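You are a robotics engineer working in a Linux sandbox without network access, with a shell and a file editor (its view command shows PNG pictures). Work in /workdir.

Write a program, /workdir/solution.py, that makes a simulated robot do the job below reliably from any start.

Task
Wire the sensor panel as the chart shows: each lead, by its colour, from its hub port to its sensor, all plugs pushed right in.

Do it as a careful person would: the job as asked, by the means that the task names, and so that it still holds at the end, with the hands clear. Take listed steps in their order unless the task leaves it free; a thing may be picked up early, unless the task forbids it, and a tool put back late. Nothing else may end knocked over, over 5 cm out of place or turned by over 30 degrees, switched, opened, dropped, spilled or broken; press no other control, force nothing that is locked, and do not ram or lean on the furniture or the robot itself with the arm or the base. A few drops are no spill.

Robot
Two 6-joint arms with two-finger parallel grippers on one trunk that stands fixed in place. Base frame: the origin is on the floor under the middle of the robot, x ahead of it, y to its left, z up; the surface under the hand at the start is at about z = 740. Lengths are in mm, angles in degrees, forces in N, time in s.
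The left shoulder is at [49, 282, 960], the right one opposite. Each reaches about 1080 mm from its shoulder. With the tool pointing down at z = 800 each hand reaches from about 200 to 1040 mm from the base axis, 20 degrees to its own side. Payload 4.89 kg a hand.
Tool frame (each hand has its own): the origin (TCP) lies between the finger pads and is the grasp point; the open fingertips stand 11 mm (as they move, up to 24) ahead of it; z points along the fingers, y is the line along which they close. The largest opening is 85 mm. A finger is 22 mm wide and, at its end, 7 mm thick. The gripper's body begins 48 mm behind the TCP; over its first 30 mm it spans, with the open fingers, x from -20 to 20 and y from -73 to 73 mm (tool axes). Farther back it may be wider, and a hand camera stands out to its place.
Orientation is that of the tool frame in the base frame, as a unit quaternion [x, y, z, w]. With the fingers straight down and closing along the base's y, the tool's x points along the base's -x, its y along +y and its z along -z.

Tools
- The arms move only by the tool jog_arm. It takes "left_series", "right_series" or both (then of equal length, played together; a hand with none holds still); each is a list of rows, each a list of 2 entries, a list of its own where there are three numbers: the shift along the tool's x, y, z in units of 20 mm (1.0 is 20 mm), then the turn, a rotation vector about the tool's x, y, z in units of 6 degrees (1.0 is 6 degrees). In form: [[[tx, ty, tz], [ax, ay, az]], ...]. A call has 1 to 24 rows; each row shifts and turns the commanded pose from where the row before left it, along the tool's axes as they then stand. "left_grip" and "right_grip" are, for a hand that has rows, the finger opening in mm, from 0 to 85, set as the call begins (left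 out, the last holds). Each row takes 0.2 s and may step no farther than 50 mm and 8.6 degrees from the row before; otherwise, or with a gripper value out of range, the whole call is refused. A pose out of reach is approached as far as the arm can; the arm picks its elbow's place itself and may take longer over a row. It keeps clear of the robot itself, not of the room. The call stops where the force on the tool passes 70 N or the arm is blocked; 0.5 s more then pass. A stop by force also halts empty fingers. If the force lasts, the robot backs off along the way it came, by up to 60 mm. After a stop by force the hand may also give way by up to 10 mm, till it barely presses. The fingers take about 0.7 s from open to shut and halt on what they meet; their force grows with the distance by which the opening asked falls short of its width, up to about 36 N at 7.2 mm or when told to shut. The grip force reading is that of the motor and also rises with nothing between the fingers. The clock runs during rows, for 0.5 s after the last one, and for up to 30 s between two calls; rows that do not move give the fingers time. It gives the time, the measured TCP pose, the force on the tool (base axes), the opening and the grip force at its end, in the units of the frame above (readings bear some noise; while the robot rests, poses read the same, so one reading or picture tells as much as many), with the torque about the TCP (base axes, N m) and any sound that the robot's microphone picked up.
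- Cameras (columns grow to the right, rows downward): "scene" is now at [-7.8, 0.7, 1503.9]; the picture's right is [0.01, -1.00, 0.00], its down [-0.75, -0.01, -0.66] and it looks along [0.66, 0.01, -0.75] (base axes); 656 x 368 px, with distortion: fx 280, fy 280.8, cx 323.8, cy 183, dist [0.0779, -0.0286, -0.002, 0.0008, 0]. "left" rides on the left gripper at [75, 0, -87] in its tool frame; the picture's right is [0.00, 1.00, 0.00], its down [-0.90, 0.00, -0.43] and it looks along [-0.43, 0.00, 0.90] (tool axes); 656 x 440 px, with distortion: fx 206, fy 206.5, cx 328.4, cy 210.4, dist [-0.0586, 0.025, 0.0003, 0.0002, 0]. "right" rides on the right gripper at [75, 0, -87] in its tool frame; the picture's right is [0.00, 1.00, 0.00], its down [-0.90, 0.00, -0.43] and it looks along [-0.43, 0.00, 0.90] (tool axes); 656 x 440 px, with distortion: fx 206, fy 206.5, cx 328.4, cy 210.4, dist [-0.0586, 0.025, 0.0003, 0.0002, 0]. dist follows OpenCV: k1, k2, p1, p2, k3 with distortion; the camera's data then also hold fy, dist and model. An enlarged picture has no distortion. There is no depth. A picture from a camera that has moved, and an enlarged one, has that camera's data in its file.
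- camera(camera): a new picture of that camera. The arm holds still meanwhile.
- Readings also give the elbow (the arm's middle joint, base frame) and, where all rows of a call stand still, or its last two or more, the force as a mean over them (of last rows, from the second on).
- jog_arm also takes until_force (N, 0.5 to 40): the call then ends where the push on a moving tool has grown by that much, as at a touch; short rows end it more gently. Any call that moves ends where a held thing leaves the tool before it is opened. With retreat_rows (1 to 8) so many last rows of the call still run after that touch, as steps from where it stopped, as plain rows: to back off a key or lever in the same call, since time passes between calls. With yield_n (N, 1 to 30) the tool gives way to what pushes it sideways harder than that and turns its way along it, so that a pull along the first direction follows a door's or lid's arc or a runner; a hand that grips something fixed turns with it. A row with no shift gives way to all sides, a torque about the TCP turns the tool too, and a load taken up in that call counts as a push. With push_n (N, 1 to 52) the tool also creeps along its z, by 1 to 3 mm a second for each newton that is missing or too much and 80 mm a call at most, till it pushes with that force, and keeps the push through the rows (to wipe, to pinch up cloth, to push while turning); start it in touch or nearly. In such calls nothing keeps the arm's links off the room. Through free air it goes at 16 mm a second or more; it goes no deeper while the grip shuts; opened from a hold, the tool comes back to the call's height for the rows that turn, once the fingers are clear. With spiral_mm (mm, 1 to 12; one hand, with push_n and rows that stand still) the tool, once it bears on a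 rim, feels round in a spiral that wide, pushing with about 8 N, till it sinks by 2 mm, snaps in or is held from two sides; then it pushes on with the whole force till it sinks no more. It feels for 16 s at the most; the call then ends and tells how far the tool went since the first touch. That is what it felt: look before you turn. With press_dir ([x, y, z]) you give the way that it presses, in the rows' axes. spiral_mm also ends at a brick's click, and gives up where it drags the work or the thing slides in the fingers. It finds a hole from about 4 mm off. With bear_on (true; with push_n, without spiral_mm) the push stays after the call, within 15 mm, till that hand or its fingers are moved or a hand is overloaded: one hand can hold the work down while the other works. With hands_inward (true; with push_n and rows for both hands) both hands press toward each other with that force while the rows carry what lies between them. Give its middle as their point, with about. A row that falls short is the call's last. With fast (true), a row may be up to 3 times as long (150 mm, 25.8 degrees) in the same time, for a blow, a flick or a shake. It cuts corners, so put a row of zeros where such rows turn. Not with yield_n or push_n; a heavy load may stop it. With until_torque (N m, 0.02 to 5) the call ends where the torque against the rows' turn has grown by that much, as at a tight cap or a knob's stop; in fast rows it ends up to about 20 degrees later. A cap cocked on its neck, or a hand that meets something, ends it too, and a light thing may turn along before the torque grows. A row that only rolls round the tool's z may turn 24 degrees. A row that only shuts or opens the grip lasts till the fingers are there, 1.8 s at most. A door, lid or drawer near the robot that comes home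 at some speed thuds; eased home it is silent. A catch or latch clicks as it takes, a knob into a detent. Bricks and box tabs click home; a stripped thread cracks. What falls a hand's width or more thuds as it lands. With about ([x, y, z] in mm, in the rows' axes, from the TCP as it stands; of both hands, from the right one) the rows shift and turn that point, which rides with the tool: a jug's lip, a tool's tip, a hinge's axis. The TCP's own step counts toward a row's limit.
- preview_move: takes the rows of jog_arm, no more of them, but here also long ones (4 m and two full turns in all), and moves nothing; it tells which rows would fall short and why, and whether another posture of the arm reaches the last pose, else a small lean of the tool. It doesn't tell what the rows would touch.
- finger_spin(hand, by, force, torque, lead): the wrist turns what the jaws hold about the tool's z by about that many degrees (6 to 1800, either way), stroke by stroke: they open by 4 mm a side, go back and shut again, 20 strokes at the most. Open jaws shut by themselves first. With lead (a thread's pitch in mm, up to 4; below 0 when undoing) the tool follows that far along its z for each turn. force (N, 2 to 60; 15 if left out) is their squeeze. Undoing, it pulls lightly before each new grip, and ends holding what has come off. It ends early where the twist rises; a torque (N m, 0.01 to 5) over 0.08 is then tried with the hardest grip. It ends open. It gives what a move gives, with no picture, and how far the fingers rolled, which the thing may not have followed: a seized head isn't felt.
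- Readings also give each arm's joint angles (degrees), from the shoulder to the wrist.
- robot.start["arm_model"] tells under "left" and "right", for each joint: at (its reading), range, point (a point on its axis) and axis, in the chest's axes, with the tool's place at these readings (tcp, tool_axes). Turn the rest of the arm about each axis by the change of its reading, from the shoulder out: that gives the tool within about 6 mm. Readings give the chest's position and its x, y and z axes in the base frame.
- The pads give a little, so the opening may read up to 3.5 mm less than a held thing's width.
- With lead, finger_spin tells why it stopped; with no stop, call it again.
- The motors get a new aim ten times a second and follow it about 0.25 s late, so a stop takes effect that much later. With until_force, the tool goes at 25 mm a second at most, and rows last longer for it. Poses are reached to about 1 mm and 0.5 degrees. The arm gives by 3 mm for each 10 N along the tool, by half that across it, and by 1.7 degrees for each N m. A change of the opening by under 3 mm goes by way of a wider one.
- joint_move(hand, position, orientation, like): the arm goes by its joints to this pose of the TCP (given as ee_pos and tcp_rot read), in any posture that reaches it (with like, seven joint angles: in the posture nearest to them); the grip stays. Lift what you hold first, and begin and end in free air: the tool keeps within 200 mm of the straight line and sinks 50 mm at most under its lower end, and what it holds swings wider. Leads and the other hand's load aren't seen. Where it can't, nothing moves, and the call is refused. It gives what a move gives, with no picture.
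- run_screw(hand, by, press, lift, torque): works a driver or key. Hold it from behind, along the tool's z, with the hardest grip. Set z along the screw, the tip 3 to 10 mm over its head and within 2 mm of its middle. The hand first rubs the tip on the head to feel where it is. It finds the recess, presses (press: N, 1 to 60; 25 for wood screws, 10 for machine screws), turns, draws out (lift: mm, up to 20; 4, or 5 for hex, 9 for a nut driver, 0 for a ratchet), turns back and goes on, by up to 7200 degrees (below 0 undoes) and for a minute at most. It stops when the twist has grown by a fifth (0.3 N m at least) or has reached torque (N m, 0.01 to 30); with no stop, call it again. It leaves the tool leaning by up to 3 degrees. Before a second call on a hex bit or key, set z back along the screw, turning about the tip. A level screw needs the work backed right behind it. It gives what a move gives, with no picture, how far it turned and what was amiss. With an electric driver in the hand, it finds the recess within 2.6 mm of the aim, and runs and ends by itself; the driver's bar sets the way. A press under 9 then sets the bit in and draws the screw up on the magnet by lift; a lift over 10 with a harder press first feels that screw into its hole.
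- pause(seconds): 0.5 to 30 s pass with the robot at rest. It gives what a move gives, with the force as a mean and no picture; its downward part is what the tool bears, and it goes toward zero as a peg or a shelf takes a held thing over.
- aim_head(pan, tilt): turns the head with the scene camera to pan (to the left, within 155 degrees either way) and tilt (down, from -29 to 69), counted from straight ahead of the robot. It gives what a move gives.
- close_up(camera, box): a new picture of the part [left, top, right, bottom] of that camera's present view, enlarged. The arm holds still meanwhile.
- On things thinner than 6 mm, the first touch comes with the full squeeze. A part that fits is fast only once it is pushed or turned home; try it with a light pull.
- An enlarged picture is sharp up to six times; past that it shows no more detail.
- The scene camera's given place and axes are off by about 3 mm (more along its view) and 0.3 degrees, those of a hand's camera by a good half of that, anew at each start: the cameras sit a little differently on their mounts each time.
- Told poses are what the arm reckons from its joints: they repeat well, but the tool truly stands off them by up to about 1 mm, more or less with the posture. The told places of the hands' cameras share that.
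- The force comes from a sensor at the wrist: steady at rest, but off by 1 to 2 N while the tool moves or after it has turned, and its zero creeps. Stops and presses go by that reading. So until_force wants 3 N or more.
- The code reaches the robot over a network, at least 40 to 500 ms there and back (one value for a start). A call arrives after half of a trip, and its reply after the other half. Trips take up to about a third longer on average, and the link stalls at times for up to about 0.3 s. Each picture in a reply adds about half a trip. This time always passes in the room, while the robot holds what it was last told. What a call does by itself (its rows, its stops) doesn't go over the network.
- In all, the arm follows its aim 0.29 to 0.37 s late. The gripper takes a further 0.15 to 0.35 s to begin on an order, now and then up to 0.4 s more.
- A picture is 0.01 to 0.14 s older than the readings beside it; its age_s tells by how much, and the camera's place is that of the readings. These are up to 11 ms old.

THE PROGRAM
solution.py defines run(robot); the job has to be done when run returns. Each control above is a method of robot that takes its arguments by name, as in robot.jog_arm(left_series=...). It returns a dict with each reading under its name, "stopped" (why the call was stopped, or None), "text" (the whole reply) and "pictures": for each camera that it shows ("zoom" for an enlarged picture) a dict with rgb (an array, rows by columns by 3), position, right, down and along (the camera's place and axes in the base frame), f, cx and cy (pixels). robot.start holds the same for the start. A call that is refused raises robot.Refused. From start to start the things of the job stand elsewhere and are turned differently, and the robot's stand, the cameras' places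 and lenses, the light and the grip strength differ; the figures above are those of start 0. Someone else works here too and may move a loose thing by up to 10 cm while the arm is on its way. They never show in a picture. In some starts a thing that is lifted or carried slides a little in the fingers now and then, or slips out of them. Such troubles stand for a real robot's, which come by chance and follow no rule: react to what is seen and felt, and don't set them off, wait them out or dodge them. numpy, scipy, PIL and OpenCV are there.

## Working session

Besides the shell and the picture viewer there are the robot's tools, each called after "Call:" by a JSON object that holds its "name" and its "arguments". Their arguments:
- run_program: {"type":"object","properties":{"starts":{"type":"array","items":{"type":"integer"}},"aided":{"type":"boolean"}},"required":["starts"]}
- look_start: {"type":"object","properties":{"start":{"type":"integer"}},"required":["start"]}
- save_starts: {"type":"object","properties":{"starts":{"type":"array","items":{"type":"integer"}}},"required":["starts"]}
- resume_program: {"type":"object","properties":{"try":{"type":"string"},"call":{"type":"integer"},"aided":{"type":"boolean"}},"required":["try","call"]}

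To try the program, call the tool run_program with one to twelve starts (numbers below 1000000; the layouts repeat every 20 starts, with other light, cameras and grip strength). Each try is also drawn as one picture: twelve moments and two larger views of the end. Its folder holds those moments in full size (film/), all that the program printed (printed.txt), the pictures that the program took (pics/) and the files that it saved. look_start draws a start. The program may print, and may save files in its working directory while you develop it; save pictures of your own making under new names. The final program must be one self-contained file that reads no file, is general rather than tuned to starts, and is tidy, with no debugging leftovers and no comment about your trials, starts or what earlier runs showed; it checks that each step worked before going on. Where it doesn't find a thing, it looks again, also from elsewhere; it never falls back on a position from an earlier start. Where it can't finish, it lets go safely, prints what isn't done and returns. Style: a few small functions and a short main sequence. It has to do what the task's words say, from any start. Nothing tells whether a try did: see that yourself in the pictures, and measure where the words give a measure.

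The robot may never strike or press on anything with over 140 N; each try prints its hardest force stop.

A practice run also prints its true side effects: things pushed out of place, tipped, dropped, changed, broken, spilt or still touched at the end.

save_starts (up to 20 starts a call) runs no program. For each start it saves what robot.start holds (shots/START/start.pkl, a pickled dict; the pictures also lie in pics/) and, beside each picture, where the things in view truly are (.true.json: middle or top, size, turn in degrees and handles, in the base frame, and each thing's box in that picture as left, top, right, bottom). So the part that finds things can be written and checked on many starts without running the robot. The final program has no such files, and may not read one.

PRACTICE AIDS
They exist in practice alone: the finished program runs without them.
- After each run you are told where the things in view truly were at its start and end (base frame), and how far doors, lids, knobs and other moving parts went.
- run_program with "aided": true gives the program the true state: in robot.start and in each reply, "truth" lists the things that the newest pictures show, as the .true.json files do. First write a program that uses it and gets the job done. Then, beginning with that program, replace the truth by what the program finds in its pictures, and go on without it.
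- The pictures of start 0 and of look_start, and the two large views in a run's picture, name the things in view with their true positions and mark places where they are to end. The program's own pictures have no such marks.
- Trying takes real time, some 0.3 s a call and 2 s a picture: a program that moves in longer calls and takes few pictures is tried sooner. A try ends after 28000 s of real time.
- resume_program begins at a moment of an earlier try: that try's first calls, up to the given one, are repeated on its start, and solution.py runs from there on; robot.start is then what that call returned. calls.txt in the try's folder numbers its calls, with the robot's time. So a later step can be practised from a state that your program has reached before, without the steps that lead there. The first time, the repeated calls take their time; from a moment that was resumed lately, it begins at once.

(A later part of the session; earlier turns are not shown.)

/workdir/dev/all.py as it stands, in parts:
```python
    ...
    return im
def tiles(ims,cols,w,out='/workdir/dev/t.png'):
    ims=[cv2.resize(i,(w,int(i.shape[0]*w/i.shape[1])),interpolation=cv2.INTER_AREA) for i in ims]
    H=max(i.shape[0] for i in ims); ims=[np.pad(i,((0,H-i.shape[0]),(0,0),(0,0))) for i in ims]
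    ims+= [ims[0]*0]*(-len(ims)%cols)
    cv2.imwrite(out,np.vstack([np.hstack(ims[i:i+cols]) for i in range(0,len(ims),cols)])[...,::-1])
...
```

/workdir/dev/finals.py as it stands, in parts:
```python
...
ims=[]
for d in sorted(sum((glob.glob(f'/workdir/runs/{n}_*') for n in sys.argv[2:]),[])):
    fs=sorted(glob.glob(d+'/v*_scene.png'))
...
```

Call:
{"name": "run_program", "arguments": {"starts": [200,201,202,203,204,205]}}

```text
start 200: the program ran to its end; ended at 767 s after 511 calls; force stops 0; side effects: none; picture: runs/036_start200/film.png
truly, at the start (base frame, mm): blue sensor lead middle [625.0, 179.0, 742.0]; blue sensor plug middle [486.0, 180.0, 745.0], turned 90.0 degrees; blue sensor plug middle [765.0, 179.0, 745.0], turned -90.0 degrees; yellow sensor lead middle [631.0, -279.0, 742.0]; yellow sensor plug middle [491.0, -273.0, 745.0], turned 87.0 degrees; yellow sensor plug middle [770.0, -286.0, 745.0], turned -93.0 degrees; white sensor lead middle [631.0, 138.0, 742.0]; white sensor plug middle [492.0, 147.0, 745.0], turned 86.0 degrees; white sensor plug middle [770.0, 129.0, 745.0], turned -94.0 degrees; red sensor lead middle [657.0, -414.0, 742.0]; red sensor plug middle [523.0, -376.0, 745.0], turned 74.0 degrees; red sensor plug middle [792.0, -451.0, 745.0], turned -106.0 degrees; purple sensor lead middle [728.0, 245.0, 742.0]; purple sensor plug middle [593.0, 212.0, 745.0], turned 104.0 degrees; purple sensor plug middle [864.0, 278.0, 745.0], turned -76.0 degrees; green sensor lead middle [694.0, -357.0, 742.0]
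truly, at the end (base frame, mm): blue sensor lead middle [662.0, -6.0, 854.0]; blue sensor plug middle [602.0, 26.0, 782.0], turned 81.0 degrees; blue sensor plug middle [695.0, -37.0, 782.0], turned -119.0 degrees; yellow sensor lead middle [656.0, 35.0, 829.0]; yellow sensor plug middle [700.0, 53.0, 782.0], turned 151.0 degrees; yellow sensor plug middle [600.0, -8.0, 782.0], turned -8.0 degrees; white sensor lead middle [658.0, -85.0, 852.0]; white sensor plug middle [598.0, -42.0, 782.0], turned 80.0 degrees; white sensor plug middle [689.0, -127.0, 782.0], turned -122.0 degrees; red sensor lead middle [650.0, -27.0, 826.0]; red sensor plug middle [697.0, 8.0, 781.0], turned 150.0 degrees; red sensor plug middle [596.0, -76.0, 782.0], turned -12.0 degrees; purple sensor lead middle [651.0, -165.0, 851.0]; purple sensor plug middle [594.0, -110.0, 782.0], turned 81.0 degrees; purple sensor plug middle [684.0, -217.0, 782.0], turned -119.0 degrees; green sensor lead middle [647.0, -98.0, 826.0]
All seven leads are plugged in.

start 201: the program ran to its end; ended at 999 s after 597 calls; force stops 0; side effects: none; picture: runs/036_start201/film.png
truly, at the start (base frame, mm): blue sensor lead middle [738.0, 273.0, 742.0]; blue sensor plug middle [599.0, 266.0, 745.0], turned 93.0 degrees; blue sensor plug middle [878.0, 280.0, 745.0], turned -87.0 degrees; yellow sensor lead middle [832.0, -201.0, 743.0]; yellow sensor plug middle [692.0, -195.0, 746.0], turned 88.0 degrees; yellow sensor plug middle [971.0, -207.0, 745.0], turned -92.0 degrees; white sensor lead middle [751.0, 243.0, 742.0]; white sensor plug middle [611.0, 238.0, 745.0], turned 92.0 degrees; white sensor plug middle [890.0, 248.0, 745.0], turned -88.0 degrees; red sensor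 lead middle [757.0, -310.0, 742.0]; red sensor plug middle [619.0, -286.0, 745.0], turned 80.0 degrees; red sensor plug middle [894.0, -333.0, 745.0], turned -100.0 degrees; purple sensor lead middle [827.0, 365.0, 742.0]; purple sensor plug middle [694.0, 325.0, 745.0], turned 107.0 degrees; purple sensor plug middle [961.0, 405.0, 745.0], turned -73.0 degrees; green sensor lead middle [727.0, -198.0, 743.0]
truly, at the end (base frame, mm): blue sensor lead middle [762.0, 108.0, 854.0]; blue sensor plug middle [703.0, 141.0, 782.0], turned 80.0 degrees; blue sensor plug middle [794.0, 76.0, 782.0], turned -121.0 degrees; yellow sensor lead middle [755.0, 152.0, 827.0]; yellow sensor plug middle [700.0, 107.0, 782.0], turned 14.0 degrees; yellow sensor plug middle [802.0, 166.0, 782.0], turned 151.0 degrees; white sensor lead middle [756.0, 29.0, 851.0]; white sensor plug middle [697.0, 74.0, 782.0], turned 80.0 degrees; white sensor plug middle [786.0, -14.0, 782.0], turned -124.0 degrees; red sensor lead middle [750.0, 88.0, 826.0]; red sensor plug middle [798.0, 121.0, 782.0], turned 151.0 degrees; red sensor plug middle [695.0, 40.0, 782.0], turned -13.0 degrees; purple sensor lead middle [745.0, -52.0, 850.0]; purple sensor plug middle [778.0, -103.0, 782.0], turned -129.0 degrees; purple sensor plug middle [692.0, 6.0, 782.0], turned 80.0 degrees; green sensor lead middle [739.0, -16.0, 833.0]
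The green lead: a plug has to be taken anew
All seven leads are plugged in.

start 202: the program ran to its end; ended at 807 s after 516 calls; force stops 0; side effects: none; picture: runs/036_start202/film.png
truly, at the start (base frame, mm): blue sensor lead middle [718.0, 268.0, 742.0]; blue sensor plug middle [579.0, 273.0, 745.0], turned 88.0 degrees; blue sensor plug middle [858.0, 264.0, 745.0], turned -92.0 degrees; yellow sensor lead middle [709.0, -167.0, 742.0]; yellow sensor plug middle [569.0, -174.0, 745.0], turned 93.0 degrees; yellow sensor plug middle [848.0, -161.0, 745.0], turned -87.0 degrees; white sensor lead middle [717.0, 236.0, 742.0]; white sensor plug middle [577.0, 239.0, 745.0], turned 89.0 degrees; white sensor plug middle [856.0, 234.0, 745.0], turned -91.0 degrees; red sensor lead middle [764.0, -282.0, 742.0]; red sensor plug middle [627.0, -254.0, 745.0], turned 78.0 degrees; red sensor plug middle [901.0, -310.0, 745.0], turned -102.0 degrees; purple sensor lead middle [688.0, 330.0, 742.0]; purple sensor plug middle [549.0, 335.0, 745.0], turned 88.0 degrees; purple sensor plug middle [827.0, 324.0, 745.0], turned -92.0 degrees; green sensor lead middle [702.0, -240.0, 742.0]
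truly, at the end (base frame, mm): blue sensor lead middle [698.0, 117.0, 854.0]; blue sensor plug middle [637.0, 147.0, 782.0], turned 80.0 degrees; blue sensor plug middle [733.0, 90.0, 782.0], turned -121.0 degrees; yellow sensor lead middle [690.0, 160.0, 825.0]; yellow sensor plug middle [733.0, 180.0, 782.0], turned 151.0 degrees; yellow sensor plug middle [637.0, 113.0, 782.0], turned -7.0 degrees; white sensor lead middle [699.0, 38.0, 852.0]; white sensor plug middle [637.0, 79.0, 782.0], turned 80.0 degrees; white sensor plug middle [733.0, 0.0, 782.0], turned -123.0 degrees; red sensor lead middle [687.0, 95.0, 825.0]; red sensor plug middle [733.0, 135.0, 781.0], turned 150.0 degrees; red sensor plug middle [637.0, 45.0, 782.0], turned -10.0 degrees; purple sensor lead middle [695.0, -41.0, 851.0]; purple sensor plug middle [636.0, 11.0, 782.0], turned 81.0 degrees; purple sensor plug middle [732.0, -90.0, 782.0], turned -119.0 degrees; green sensor lead middle [690.0, 23.0, 827.0]
All seven leads are plugged in.

start 203: the program ran to its end; ended at 843 s after 536 calls; force stops 0; side effects: none; picture: runs/036_start203/film.png
truly, at the start (base frame, mm): blue sensor lead middle [734.0, 292.0, 746.0]; blue sensor plug middle [599.0, 257.0, 745.0], turned 105.0 degrees; blue sensor plug middle [869.0, 327.0, 745.0], turned -75.0 degrees; yellow sensor lead middle [652.0, -123.0, 742.0]; yellow sensor plug middle [518.0, -83.0, 745.0], turned 73.0 degrees; yellow sensor plug middle [785.0, -163.0, 745.0], turned -107.0 degrees; white sensor lead middle [659.0, 248.0, 742.0]; white sensor plug middle [519.0, 248.0, 745.0], turned 90.0 degrees; white sensor plug middle [798.0, 248.0, 745.0], turned -90.0 degrees; red sensor lead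 middle [741.0, -290.0, 742.0]; red sensor plug middle [603.0, -270.0, 745.0], turned 82.0 degrees; red sensor plug middle [879.0, -309.0, 745.0], turned -98.0 degrees; purple sensor lead middle [629.0, 304.0, 742.0]; purple sensor plug middle [489.0, 303.0, 745.0], turned 90.0 degrees; purple sensor plug middle [768.0, 305.0, 745.0], turned -90.0 degrees; green sensor lead middle [630.0, -221.0, 742.0]
truly, at the end (base frame, mm): blue sensor lead middle [714.0, 110.0, 853.0]; blue sensor plug middle [654.0, 145.0, 782.0], turned 80.0 degrees; blue sensor plug middle [745.0, 82.0, 782.0], turned -123.0 degrees; yellow sensor lead middle [699.0, 105.0, 822.0]; yellow sensor plug middle [752.0, 171.0, 781.0], turned -91.0 degrees; yellow sensor plug middle [651.0, 111.0, 782.0], turned 1.0 degrees; white sensor lead middle [707.0, 34.0, 852.0]; white sensor plug middle [649.0, 78.0, 782.0], turned 80.0 degrees; white sensor plug middle [739.0, -8.0, 782.0], turned -121.0 degrees; red sensor lead middle [700.0, 91.0, 827.0]; red sensor plug middle [749.0, 126.0, 782.0], turned 151.0 degrees; red sensor plug middle [646.0, 44.0, 782.0], turned -11.0 degrees; purple sensor lead middle [700.0, -46.0, 851.0]; purple sensor plug middle [644.0, 10.0, 782.0], turned 80.0 degrees; purple sensor plug middle [732.0, -98.0, 782.0], turned -119.0 degrees; green sensor lead middle [698.0, 21.0, 830.0]
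The yellow lead: a plug has to be taken anew
All seven leads are plugged in.

start 204: the program ran to its end; ended at 785 s after 517 calls; force stops 0; side effects: none; picture: runs/036_start204/film.png
truly, at the start (base frame, mm): blue sensor lead middle [628.0, 283.0, 742.0]; blue sensor plug middle [489.0, 271.0, 745.0], turned 95.0 degrees; blue sensor plug middle [767.0, 295.0, 745.0], turned -85.0 degrees; yellow sensor lead middle [657.0, -177.0, 742.0]; yellow sensor plug middle [518.0, -168.0, 745.0], turned 86.0 degrees; yellow sensor plug middle [797.0, -187.0, 745.0], turned -94.0 degrees; white sensor lead middle [612.0, 228.0, 742.0]; white sensor plug middle [473.0, 213.0, 745.0], turned 96.0 degrees; white sensor plug middle [751.0, 244.0, 745.0], turned -84.0 degrees; red sensor lead middle [589.0, -267.0, 742.0]; red sensor plug middle [450.0, -282.0, 745.0], turned 96.0 degrees; red sensor plug middle [727.0, -252.0, 745.0], turned -84.0 degrees; purple sensor lead middle [723.0, 321.0, 742.0]; purple sensor plug middle [584.0, 313.0, 745.0], turned 94.0 degrees; purple sensor plug middle [863.0, 330.0, 745.0], turned -86.0 degrees; green sensor lead middle [591.0, -208.0, 742.0]
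truly, at the end (base frame, mm): blue sensor lead middle [647.0, 103.0, 854.0]; blue sensor plug middle [583.0, 126.0, 782.0], turned 80.0 degrees; blue sensor plug middle [685.0, 81.0, 782.0], turned -119.0 degrees; yellow sensor lead middle [636.0, 141.0, 827.0]; yellow sensor plug middle [674.0, 170.0, 781.0], turned 151.0 degrees; yellow sensor plug middle [587.0, 92.0, 782.0], turned -9.0 degrees; white sensor lead middle [656.0, 25.0, 852.0]; white sensor plug middle [591.0, 59.0, 781.0], turned 80.0 degrees; white sensor plug middle [695.0, -9.0, 782.0], turned -120.0 degrees; red sensor lead middle [638.0, 77.0, 827.0]; red sensor plug middle [679.0, 125.0, 782.0], turned 150.0 degrees; red sensor plug middle [595.0, 25.0, 782.0], turned -10.0 degrees; purple sensor lead middle [664.0, -55.0, 851.0]; purple sensor plug middle [599.0, -9.0, 782.0], turned 79.0 degrees; purple sensor plug middle [706.0, -98.0, 782.0], turned -120.0 degrees; green sensor lead middle [651.0, 8.0, 825.0]
All seven leads are plugged in.

start 205: the program ran to its end; ended at 845 s after 519 calls; force stops 0; side effects: none; picture: runs/036_start205/film.png
truly, at the start (base frame, mm): blue sensor lead middle [638.0, 223.0, 742.0]; blue sensor plug middle [499.0, 231.0, 745.0], turned 87.0 degrees; blue sensor plug middle [777.0, 215.0, 745.0], turned -93.0 degrees; yellow sensor lead middle [592.0, -236.0, 742.0]; yellow sensor plug middle [453.0, -243.0, 745.0], turned 93.0 degrees; yellow sensor plug middle [731.0, -230.0, 745.0], turned -87.0 degrees; white sensor lead middle [607.0, 185.0, 742.0]; white sensor plug middle [468.0, 185.0, 745.0], turned 90.0 degrees; white sensor plug middle [747.0, 185.0, 745.0], turned -90.0 degrees; red sensor lead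 middle [584.0, -310.0, 742.0]; red sensor plug middle [445.0, -313.0, 745.0], turned 91.0 degrees; red sensor plug middle [724.0, -306.0, 745.0], turned -89.0 degrees; purple sensor lead middle [720.0, 269.0, 742.0]; purple sensor plug middle [581.0, 285.0, 745.0], turned 83.0 degrees; purple sensor plug middle [858.0, 252.0, 745.0], turned -97.0 degrees; green sensor lead middle [603.0, -274.0, 742.0]
truly, at the end (base frame, mm): blue sensor lead middle [643.0, 56.0, 853.0]; blue sensor plug middle [582.0, 88.0, 782.0], turned 79.0 degrees; blue sensor plug middle [676.0, 27.0, 782.0], turned -122.0 degrees; yellow sensor lead middle [636.0, 98.0, 829.0]; yellow sensor plug middle [680.0, 117.0, 781.0], turned 151.0 degrees; yellow sensor plug middle [581.0, 54.0, 782.0], turned -9.0 degrees; white sensor lead middle [639.0, -23.0, 852.0]; white sensor plug middle [579.0, 21.0, 782.0], turned 78.0 degrees; white sensor plug middle [671.0, -63.0, 782.0], turned -122.0 degrees; red sensor lead middle [630.0, 35.0, 826.0]; red sensor plug middle [678.0, 72.0, 782.0], turned 151.0 degrees; red sensor plug middle [578.0, -13.0, 782.0], turned -10.0 degrees; purple sensor lead middle [632.0, -102.0, 851.0]; purple sensor plug middle [576.0, -47.0, 782.0], turned 80.0 degrees; purple sensor plug middle [667.0, -153.0, 782.0], turned -122.0 degrees; green sensor lead middle [630.0, -35.0, 827.0]
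All seven leads are plugged in.
```

```bash
cd /workdir; md5sum solution.py; cat > dev/ends.py <<'EOF'
import sys,glob,cv2,numpy as np,os
ims=[]
for d in sorted(sum((glob.glob(f'/workdir/runs/{n}_*') for n in sys.argv[2:]),[])):
    f=sorted(glob.glob(d+'/pics/*zoom*.png'))[-1]
    im=cv2.imread(f); im=cv2.convertScaleAbs(im,alpha=max(1,200/np.percentile(im.max(2),95)))
    im=cv2.resize(im,(660,int(660*im.shape[0]/im.shape[1])),interpolation=cv2.INTER_AREA)
    cv2.putText(im,os.path.basename(d),(3,14),0,0.5,(0,255,255),1); ims.append(im)
c=int(sys.argv[1]);H=max(i.shape[0] for i in ims); ims=[np.pad(i,((0,H-i.shape[0]),(0,0),(0,0))) for i in ims]; ims+=[ims[0]*0]*(-len(ims)%c)
cv2.imwrite('/workdir/dev/t.png',np.vstack([np.hstack(ims[i:i+c]) for i in range(0,len(ims),c)]))
EOF
ls runs/036_start200/pics | tail -3; python3 dev/ends.py 3 036
```

```text
f602b945cfd6b75ba9d1fa44752b8079  solution.py
562_zoom.png
563_zoom.json
563_zoom.png
```

View /workdir/dev/t.png

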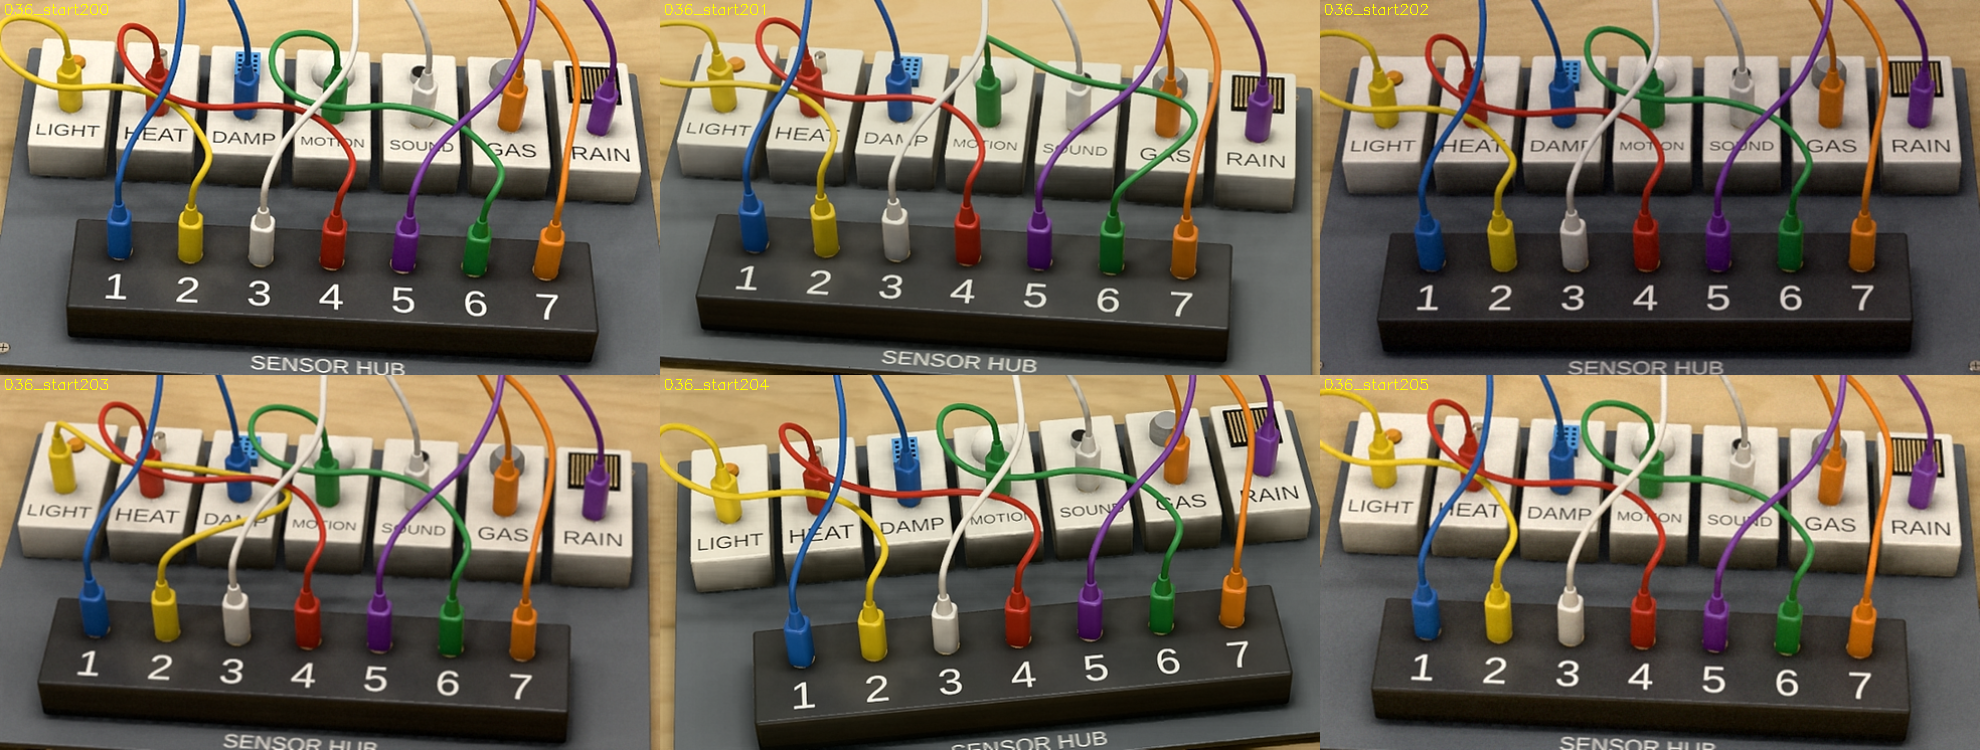

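View /workdir/runs/036_start203/film.png

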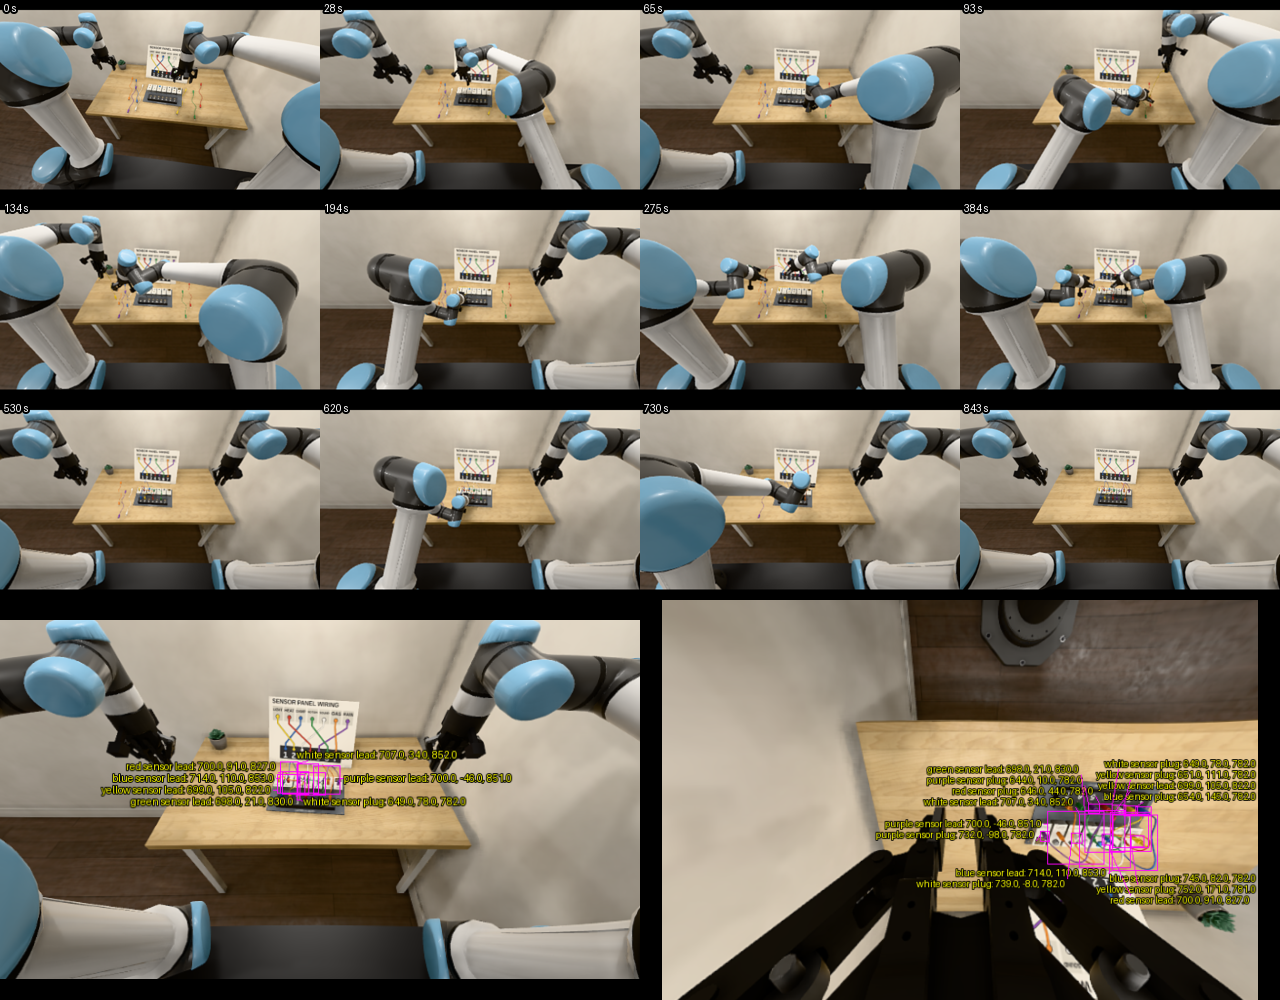

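Call:
{"name": "run_program", "arguments": {"starts": [206,207,208,209,210,211,212]}}

```text
start 206: the program ran to its end; ended at 814 s after 512 calls; force stops 0; side effects: none; picture: runs/037_start206/film.png
truly, at the start (base frame, mm): blue sensor lead middle [678.0, 297.0, 742.0]; blue sensor plug middle [538.0, 298.0, 745.0], turned 89.0 degrees; blue sensor plug middle [817.0, 296.0, 745.0], turned -91.0 degrees; yellow sensor lead middle [657.0, -175.0, 742.0]; yellow sensor plug middle [517.0, -175.0, 745.0], turned 90.0 degrees; yellow sensor plug middle [796.0, -175.0, 745.0], turned -90.0 degrees; white sensor lead middle [655.0, 243.0, 742.0]; white sensor plug middle [516.0, 253.0, 745.0], turned 86.0 degrees; white sensor plug middle [795.0, 233.0, 745.0], turned -94.0 degrees; red sensor lead middle [720.0, -276.0, 742.0]; red sensor plug middle [581.0, -259.0, 745.0], turned 83.0 degrees; red sensor plug middle [858.0, -293.0, 745.0], turned -97.0 degrees; purple sensor lead middle [751.0, 349.0, 742.0]; purple sensor plug middle [615.0, 319.0, 745.0], turned 102.0 degrees; purple sensor plug middle [888.0, 378.0, 745.0], turned -78.0 degrees; green sensor lead middle [742.0, -231.0, 742.0]
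truly, at the end (base frame, mm): blue sensor lead middle [660.0, 100.0, 854.0]; blue sensor plug middle [600.0, 131.0, 782.0], turned 82.0 degrees; blue sensor plug middle [693.0, 70.0, 782.0], turned -121.0 degrees; yellow sensor lead middle [653.0, 142.0, 828.0]; yellow sensor plug middle [697.0, 160.0, 782.0], turned 151.0 degrees; yellow sensor plug middle [598.0, 97.0, 782.0], turned -8.0 degrees; white sensor lead middle [657.0, 20.0, 851.0]; white sensor plug middle [596.0, 64.0, 782.0], turned 80.0 degrees; white sensor plug middle [688.0, -20.0, 782.0], turned -124.0 degrees; red sensor lead middle [647.0, 78.0, 826.0]; red sensor plug middle [695.0, 115.0, 782.0], turned 150.0 degrees; red sensor plug middle [595.0, 30.0, 782.0], turned -8.0 degrees; purple sensor lead middle [649.0, -58.0, 851.0]; purple sensor plug middle [593.0, -4.0, 782.0], turned 80.0 degrees; purple sensor plug middle [684.0, -110.0, 781.0], turned -119.0 degrees; green sensor lead middle [647.0, 9.0, 827.0]
All seven leads are plugged in.

start 207: the program ran to its end; ended at 797 s after 509 calls; force stops 0; side effects: none; picture: runs/037_start207/film.png
truly, at the start (base frame, mm): blue sensor lead middle [570.0, 241.0, 742.0]; blue sensor plug middle [431.0, 245.0, 745.0], turned 88.0 degrees; blue sensor plug middle [710.0, 237.0, 745.0], turned -92.0 degrees; yellow sensor lead middle [573.0, -215.0, 742.0]; yellow sensor plug middle [433.0, -214.0, 745.0], turned 89.0 degrees; yellow sensor plug middle [712.0, -217.0, 745.0], turned -91.0 degrees; white sensor lead middle [568.0, 191.0, 742.0]; white sensor plug middle [429.0, 190.0, 745.0], turned 90.0 degrees; white sensor plug middle [708.0, 191.0, 745.0], turned -90.0 degrees; red sensor lead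 middle [589.0, -362.0, 742.0]; red sensor plug middle [459.0, -312.0, 745.0], turned 69.0 degrees; red sensor plug middle [720.0, -411.0, 745.0], turned -111.0 degrees; purple sensor lead middle [662.0, 290.0, 742.0]; purple sensor plug middle [525.0, 270.0, 745.0], turned 99.0 degrees; purple sensor plug middle [800.0, 311.0, 745.0], turned -81.0 degrees; green sensor lead middle [616.0, -277.0, 742.0]
truly, at the end (base frame, mm): blue sensor lead middle [606.0, 58.0, 854.0]; blue sensor plug middle [548.0, 92.0, 782.0], turned 79.0 degrees; blue sensor plug middle [638.0, 26.0, 782.0], turned -120.0 degrees; yellow sensor lead middle [602.0, 99.0, 830.0]; yellow sensor plug middle [647.0, 116.0, 781.0], turned 150.0 degrees; yellow sensor plug middle [545.0, 58.0, 782.0], turned -8.0 degrees; white sensor lead middle [600.0, -21.0, 852.0]; white sensor plug middle [542.0, 24.0, 782.0], turned 80.0 degrees; white sensor plug middle [630.0, -64.0, 782.0], turned -122.0 degrees; red sensor lead middle [594.0, 38.0, 827.0]; red sensor plug middle [643.0, 71.0, 782.0], turned 150.0 degrees; red sensor plug middle [539.0, -10.0, 782.0], turned -13.0 degrees; purple sensor lead middle [590.0, -100.0, 851.0]; purple sensor plug middle [535.0, -44.0, 781.0], turned 80.0 degrees; purple sensor plug middle [622.0, -153.0, 782.0], turned -120.0 degrees; green sensor lead middle [590.0, -34.0, 829.0]
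All seven leads are plugged in.

start 208: the program ran to its end; ended at 811 s after 515 calls; force stops 0; side effects: none; picture: runs/037_start208/film.png
truly, at the start (base frame, mm): blue sensor lead middle [722.0, 134.0, 742.0]; blue sensor plug middle [583.0, 127.0, 745.0], turned 93.0 degrees; blue sensor plug middle [862.0, 142.0, 745.0], turned -87.0 degrees; yellow sensor lead middle [699.0, -331.0, 742.0]; yellow sensor plug middle [560.0, -320.0, 745.0], turned 85.0 degrees; yellow sensor plug middle [838.0, -342.0, 745.0], turned -95.0 degrees; white sensor lead middle [707.0, 85.0, 742.0]; white sensor plug middle [568.0, 85.0, 745.0], turned 90.0 degrees; white sensor plug middle [847.0, 85.0, 745.0], turned -90.0 degrees; red sensor lead middle [768.0, -406.0, 742.0]; red sensor plug middle [629.0, -402.0, 745.0], turned 91.0 degrees; red sensor plug middle [908.0, -399.0, 745.0], turned -89.0 degrees; purple sensor lead middle [719.0, 181.0, 742.0]; purple sensor plug middle [580.0, 180.0, 745.0], turned 90.0 degrees; purple sensor plug middle [859.0, 182.0, 745.0], turned -90.0 degrees; green sensor lead middle [697.0, -385.0, 742.0]
truly, at the end (base frame, mm): blue sensor lead middle [706.0, -47.0, 854.0]; blue sensor plug middle [643.0, -21.0, 782.0], turned 80.0 degrees; blue sensor plug middle [742.0, -72.0, 782.0], turned -120.0 degrees; yellow sensor lead middle [697.0, -9.0, 826.0]; yellow sensor plug middle [737.0, 18.0, 782.0], turned 151.0 degrees; yellow sensor plug middle [645.0, -55.0, 782.0], turned -8.0 degrees; white sensor lead middle [712.0, -126.0, 851.0]; white sensor plug middle [647.0, -89.0, 781.0], turned 80.0 degrees; white sensor plug middle [748.0, -162.0, 782.0], turned -122.0 degrees; red sensor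 lead middle [699.0, -78.0, 826.0]; red sensor plug middle [649.0, -123.0, 782.0], turned -13.0 degrees; red sensor plug middle [740.0, -27.0, 781.0], turned 151.0 degrees; purple sensor lead middle [714.0, -205.0, 850.0]; purple sensor plug middle [652.0, -157.0, 782.0], turned 80.0 degrees; purple sensor plug middle [754.0, -252.0, 782.0], turned -121.0 degrees; green sensor lead middle [704.0, -153.0, 828.0]
All seven leads are plugged in.

start 209: the program ran to its end; ended at 803 s after 505 calls; force stops 0; side effects: none; picture: runs/037_start209/film.png
truly, at the start (base frame, mm): blue sensor lead middle [564.0, 271.0, 742.0]; blue sensor plug middle [424.0, 275.0, 745.0], turned 88.0 degrees; blue sensor plug middle [703.0, 267.0, 745.0], turned -92.0 degrees; yellow sensor lead middle [537.0, -151.0, 742.0]; yellow sensor plug middle [399.0, -133.0, 745.0], turned 83.0 degrees; yellow sensor plug middle [676.0, -169.0, 745.0], turned -97.0 degrees; white sensor lead middle [532.0, 235.0, 742.0]; white sensor plug middle [392.0, 245.0, 745.0], turned 86.0 degrees; white sensor plug middle [671.0, 225.0, 745.0], turned -94.0 degrees; red sensor lead middle [653.0, -290.0, 742.0]; red sensor plug middle [516.0, -318.0, 745.0], turned 101.0 degrees; red sensor plug middle [789.0, -262.0, 745.0], turned -79.0 degrees; purple sensor lead middle [582.0, 331.0, 742.0]; purple sensor plug middle [442.0, 326.0, 745.0], turned 92.0 degrees; purple sensor plug middle [721.0, 337.0, 745.0], turned -88.0 degrees; green sensor lead middle [546.0, -203.0, 742.0]
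truly, at the end (base frame, mm): blue sensor lead middle [575.0, 100.0, 853.0]; blue sensor plug middle [514.0, 132.0, 782.0], turned 81.0 degrees; blue sensor plug middle [607.0, 70.0, 782.0], turned -123.0 degrees; yellow sensor lead middle [568.0, 142.0, 827.0]; yellow sensor plug middle [612.0, 159.0, 782.0], turned 151.0 degrees; yellow sensor plug middle [512.0, 98.0, 782.0], turned -6.0 degrees; white sensor lead middle [570.0, 21.0, 852.0]; white sensor plug middle [510.0, 64.0, 782.0], turned 80.0 degrees; white sensor plug middle [602.0, -20.0, 782.0], turned -121.0 degrees; red sensor lead middle [561.0, 78.0, 826.0]; red sensor plug middle [610.0, 114.0, 781.0], turned 152.0 degrees; red sensor plug middle [508.0, 30.0, 782.0], turned -7.0 degrees; purple sensor lead middle [563.0, -59.0, 850.0]; purple sensor plug middle [506.0, -4.0, 782.0], turned 81.0 degrees; purple sensor plug middle [597.0, -110.0, 782.0], turned -120.0 degrees; green sensor lead middle [560.0, 7.0, 828.0]
All seven leads are plugged in.

start 210: the program ran to its end; ended at 863 s after 539 calls; force stops 0; side effects: none; picture: runs/037_start210/film.png
truly, at the start (base frame, mm): blue sensor lead middle [603.0, 182.0, 742.0]; blue sensor plug middle [464.0, 179.0, 745.0], turned 91.0 degrees; blue sensor plug middle [743.0, 185.0, 745.0], turned -89.0 degrees; yellow sensor lead middle [592.0, -262.0, 742.0]; yellow sensor plug middle [453.0, -268.0, 745.0], turned 92.0 degrees; yellow sensor plug middle [731.0, -257.0, 745.0], turned -88.0 degrees; white sensor lead middle [584.0, 148.0, 742.0]; white sensor plug middle [445.0, 143.0, 745.0], turned 92.0 degrees; white sensor plug middle [724.0, 154.0, 745.0], turned -88.0 degrees; red sensor lead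 middle [607.0, -403.0, 742.0]; red sensor plug middle [473.0, -441.0, 745.0], turned 106.0 degrees; red sensor plug middle [741.0, -366.0, 745.0], turned -74.0 degrees; purple sensor lead middle [600.0, 231.0, 742.0]; purple sensor plug middle [461.0, 233.0, 745.0], turned 89.0 degrees; purple sensor plug middle [740.0, 228.0, 745.0], turned -91.0 degrees; green sensor lead middle [637.0, -298.0, 742.0]
truly, at the end (base frame, mm): blue sensor lead middle [631.0, 16.0, 854.0]; blue sensor plug middle [570.0, 45.0, 782.0], turned 80.0 degrees; blue sensor plug middle [666.0, -11.0, 782.0], turned -121.0 degrees; yellow sensor lead middle [623.0, 61.0, 829.0]; yellow sensor plug middle [666.0, 79.0, 781.0], turned 151.0 degrees; yellow sensor plug middle [570.0, 11.0, 782.0], turned -7.0 degrees; white sensor lead middle [632.0, -63.0, 852.0]; white sensor plug middle [570.0, -23.0, 782.0], turned 80.0 degrees; white sensor plug middle [667.0, -101.0, 782.0], turned -122.0 degrees; red sensor lead middle [620.0, -4.0, 825.0]; red sensor plug middle [666.0, 34.0, 781.0], turned 152.0 degrees; red sensor plug middle [571.0, -57.0, 782.0], turned -10.0 degrees; purple sensor lead middle [630.0, -142.0, 851.0]; purple sensor plug middle [571.0, -91.0, 781.0], turned 80.0 degrees; purple sensor plug middle [668.0, -191.0, 782.0], turned -119.0 degrees; green sensor lead middle [625.0, -78.0, 826.0]
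Looking round: the jacks do not show clearly
All seven leads are plugged in.

start 211: the program ran to its end; ended at 826 s after 516 calls; force stops 0; side effects: none; picture: runs/037_start211/film.png
truly, at the start (base frame, mm): blue sensor lead middle [579.0, 192.0, 742.0]; blue sensor plug middle [439.0, 193.0, 745.0], turned 89.0 degrees; blue sensor plug middle [718.0, 191.0, 745.0], turned -91.0 degrees; yellow sensor lead middle [566.0, -283.0, 742.0]; yellow sensor plug middle [427.0, -291.0, 745.0], turned 93.0 degrees; yellow sensor plug middle [706.0, -276.0, 745.0], turned -87.0 degrees; white sensor lead middle [579.0, 151.0, 742.0]; white sensor plug middle [440.0, 140.0, 745.0], turned 95.0 degrees; white sensor plug middle [718.0, 163.0, 745.0], turned -85.0 degrees; red sensor lead middle [567.0, -397.0, 742.0]; red sensor plug middle [427.0, -405.0, 745.0], turned 94.0 degrees; red sensor plug middle [706.0, -388.0, 745.0], turned -86.0 degrees; purple sensor lead middle [545.0, 234.0, 742.0]; purple sensor plug middle [405.0, 240.0, 745.0], turned 88.0 degrees; purple sensor plug middle [684.0, 228.0, 745.0], turned -92.0 degrees; green sensor lead middle [647.0, -355.0, 742.0]
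truly, at the end (base frame, mm): blue sensor lead middle [536.0, -5.0, 854.0]; blue sensor plug middle [473.0, 22.0, 782.0], turned 80.0 degrees; blue sensor plug middle [572.0, -31.0, 782.0], turned -121.0 degrees; yellow sensor lead middle [527.0, 34.0, 825.0]; yellow sensor plug middle [568.0, 58.0, 781.0], turned 150.0 degrees; yellow sensor plug middle [475.0, -12.0, 782.0], turned -8.0 degrees; white sensor lead middle [540.0, -84.0, 851.0]; white sensor plug middle [476.0, -46.0, 782.0], turned 80.0 degrees; white sensor plug middle [575.0, -121.0, 782.0], turned -122.0 degrees; red sensor lead middle [525.0, -31.0, 827.0]; red sensor plug middle [570.0, 13.0, 781.0], turned 151.0 degrees; red sensor plug middle [477.0, -80.0, 782.0], turned -11.0 degrees; purple sensor lead middle [540.0, -165.0, 850.0]; purple sensor plug middle [479.0, -114.0, 782.0], turned 80.0 degrees; purple sensor plug middle [578.0, -212.0, 782.0], turned -123.0 degrees; green sensor lead middle [532.0, -100.0, 827.0]
All seven leads are plugged in.

start 212: the program ran to its end; ended at 825 s after 516 calls; force stops 0; side effects: none; picture: runs/037_start212/film.png
truly, at the start (base frame, mm): blue sensor lead middle [676.0, 236.0, 742.0]; blue sensor plug middle [536.0, 244.0, 745.0], turned 87.0 degrees; blue sensor plug middle [815.0, 228.0, 745.0], turned -93.0 degrees; yellow sensor lead middle [653.0, -244.0, 742.0]; yellow sensor plug middle [514.0, -244.0, 745.0], turned 90.0 degrees; yellow sensor plug middle [793.0, -243.0, 745.0], turned -90.0 degrees; white sensor lead middle [661.0, 190.0, 742.0]; white sensor plug middle [521.0, 187.0, 745.0], turned 91.0 degrees; white sensor plug middle [800.0, 193.0, 745.0], turned -89.0 degrees; red sensor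 lead middle [660.0, -337.0, 742.0]; red sensor plug middle [522.0, -360.0, 745.0], turned 100.0 degrees; red sensor plug middle [797.0, -314.0, 745.0], turned -80.0 degrees; purple sensor lead middle [779.0, 275.0, 742.0]; purple sensor plug middle [640.0, 268.0, 745.0], turned 93.0 degrees; purple sensor plug middle [918.0, 281.0, 745.0], turned -87.0 degrees; green sensor lead middle [659.0, -287.0, 742.0]
truly, at the end (base frame, mm): blue sensor lead middle [713.0, 54.0, 854.0]; blue sensor plug middle [655.0, 89.0, 782.0], turned 79.0 degrees; blue sensor plug middle [743.0, 21.0, 782.0], turned -121.0 degrees; yellow sensor lead middle [710.0, 95.0, 830.0]; yellow sensor plug middle [754.0, 110.0, 782.0], turned 151.0 degrees; yellow sensor plug middle [651.0, 55.0, 782.0], turned -8.0 degrees; white sensor lead middle [703.0, -25.0, 852.0]; white sensor plug middle [647.0, 22.0, 782.0], turned 79.0 degrees; white sensor plug middle [733.0, -68.0, 782.0], turned -123.0 degrees; red sensor lead middle [699.0, 34.0, 826.0]; red sensor plug middle [749.0, 66.0, 782.0], turned 150.0 degrees; red sensor plug middle [643.0, -12.0, 782.0], turned -10.0 degrees; purple sensor lead middle [692.0, -103.0, 851.0]; purple sensor plug middle [639.0, -46.0, 782.0], turned 79.0 degrees; purple sensor plug middle [722.0, -158.0, 782.0], turned -121.0 degrees; green sensor lead middle [693.0, -38.0, 829.0]
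All seven leads are plugged in.
```

```bash
cd /workdir && md5sum solution.py && wc -l solution.py && python3 dev/ends.py 4 037 && ls runs | tail -15
```

```text
f602b945cfd6b75ba9d1fa44752b8079  solution.py
898 solution.py
035_start58
035_start7
036_start200
036_start201
036_start202
036_start203
036_start204
036_start205
037_start206
037_start207
037_start208
037_start209
037_start210
037_start211
037_start212
```

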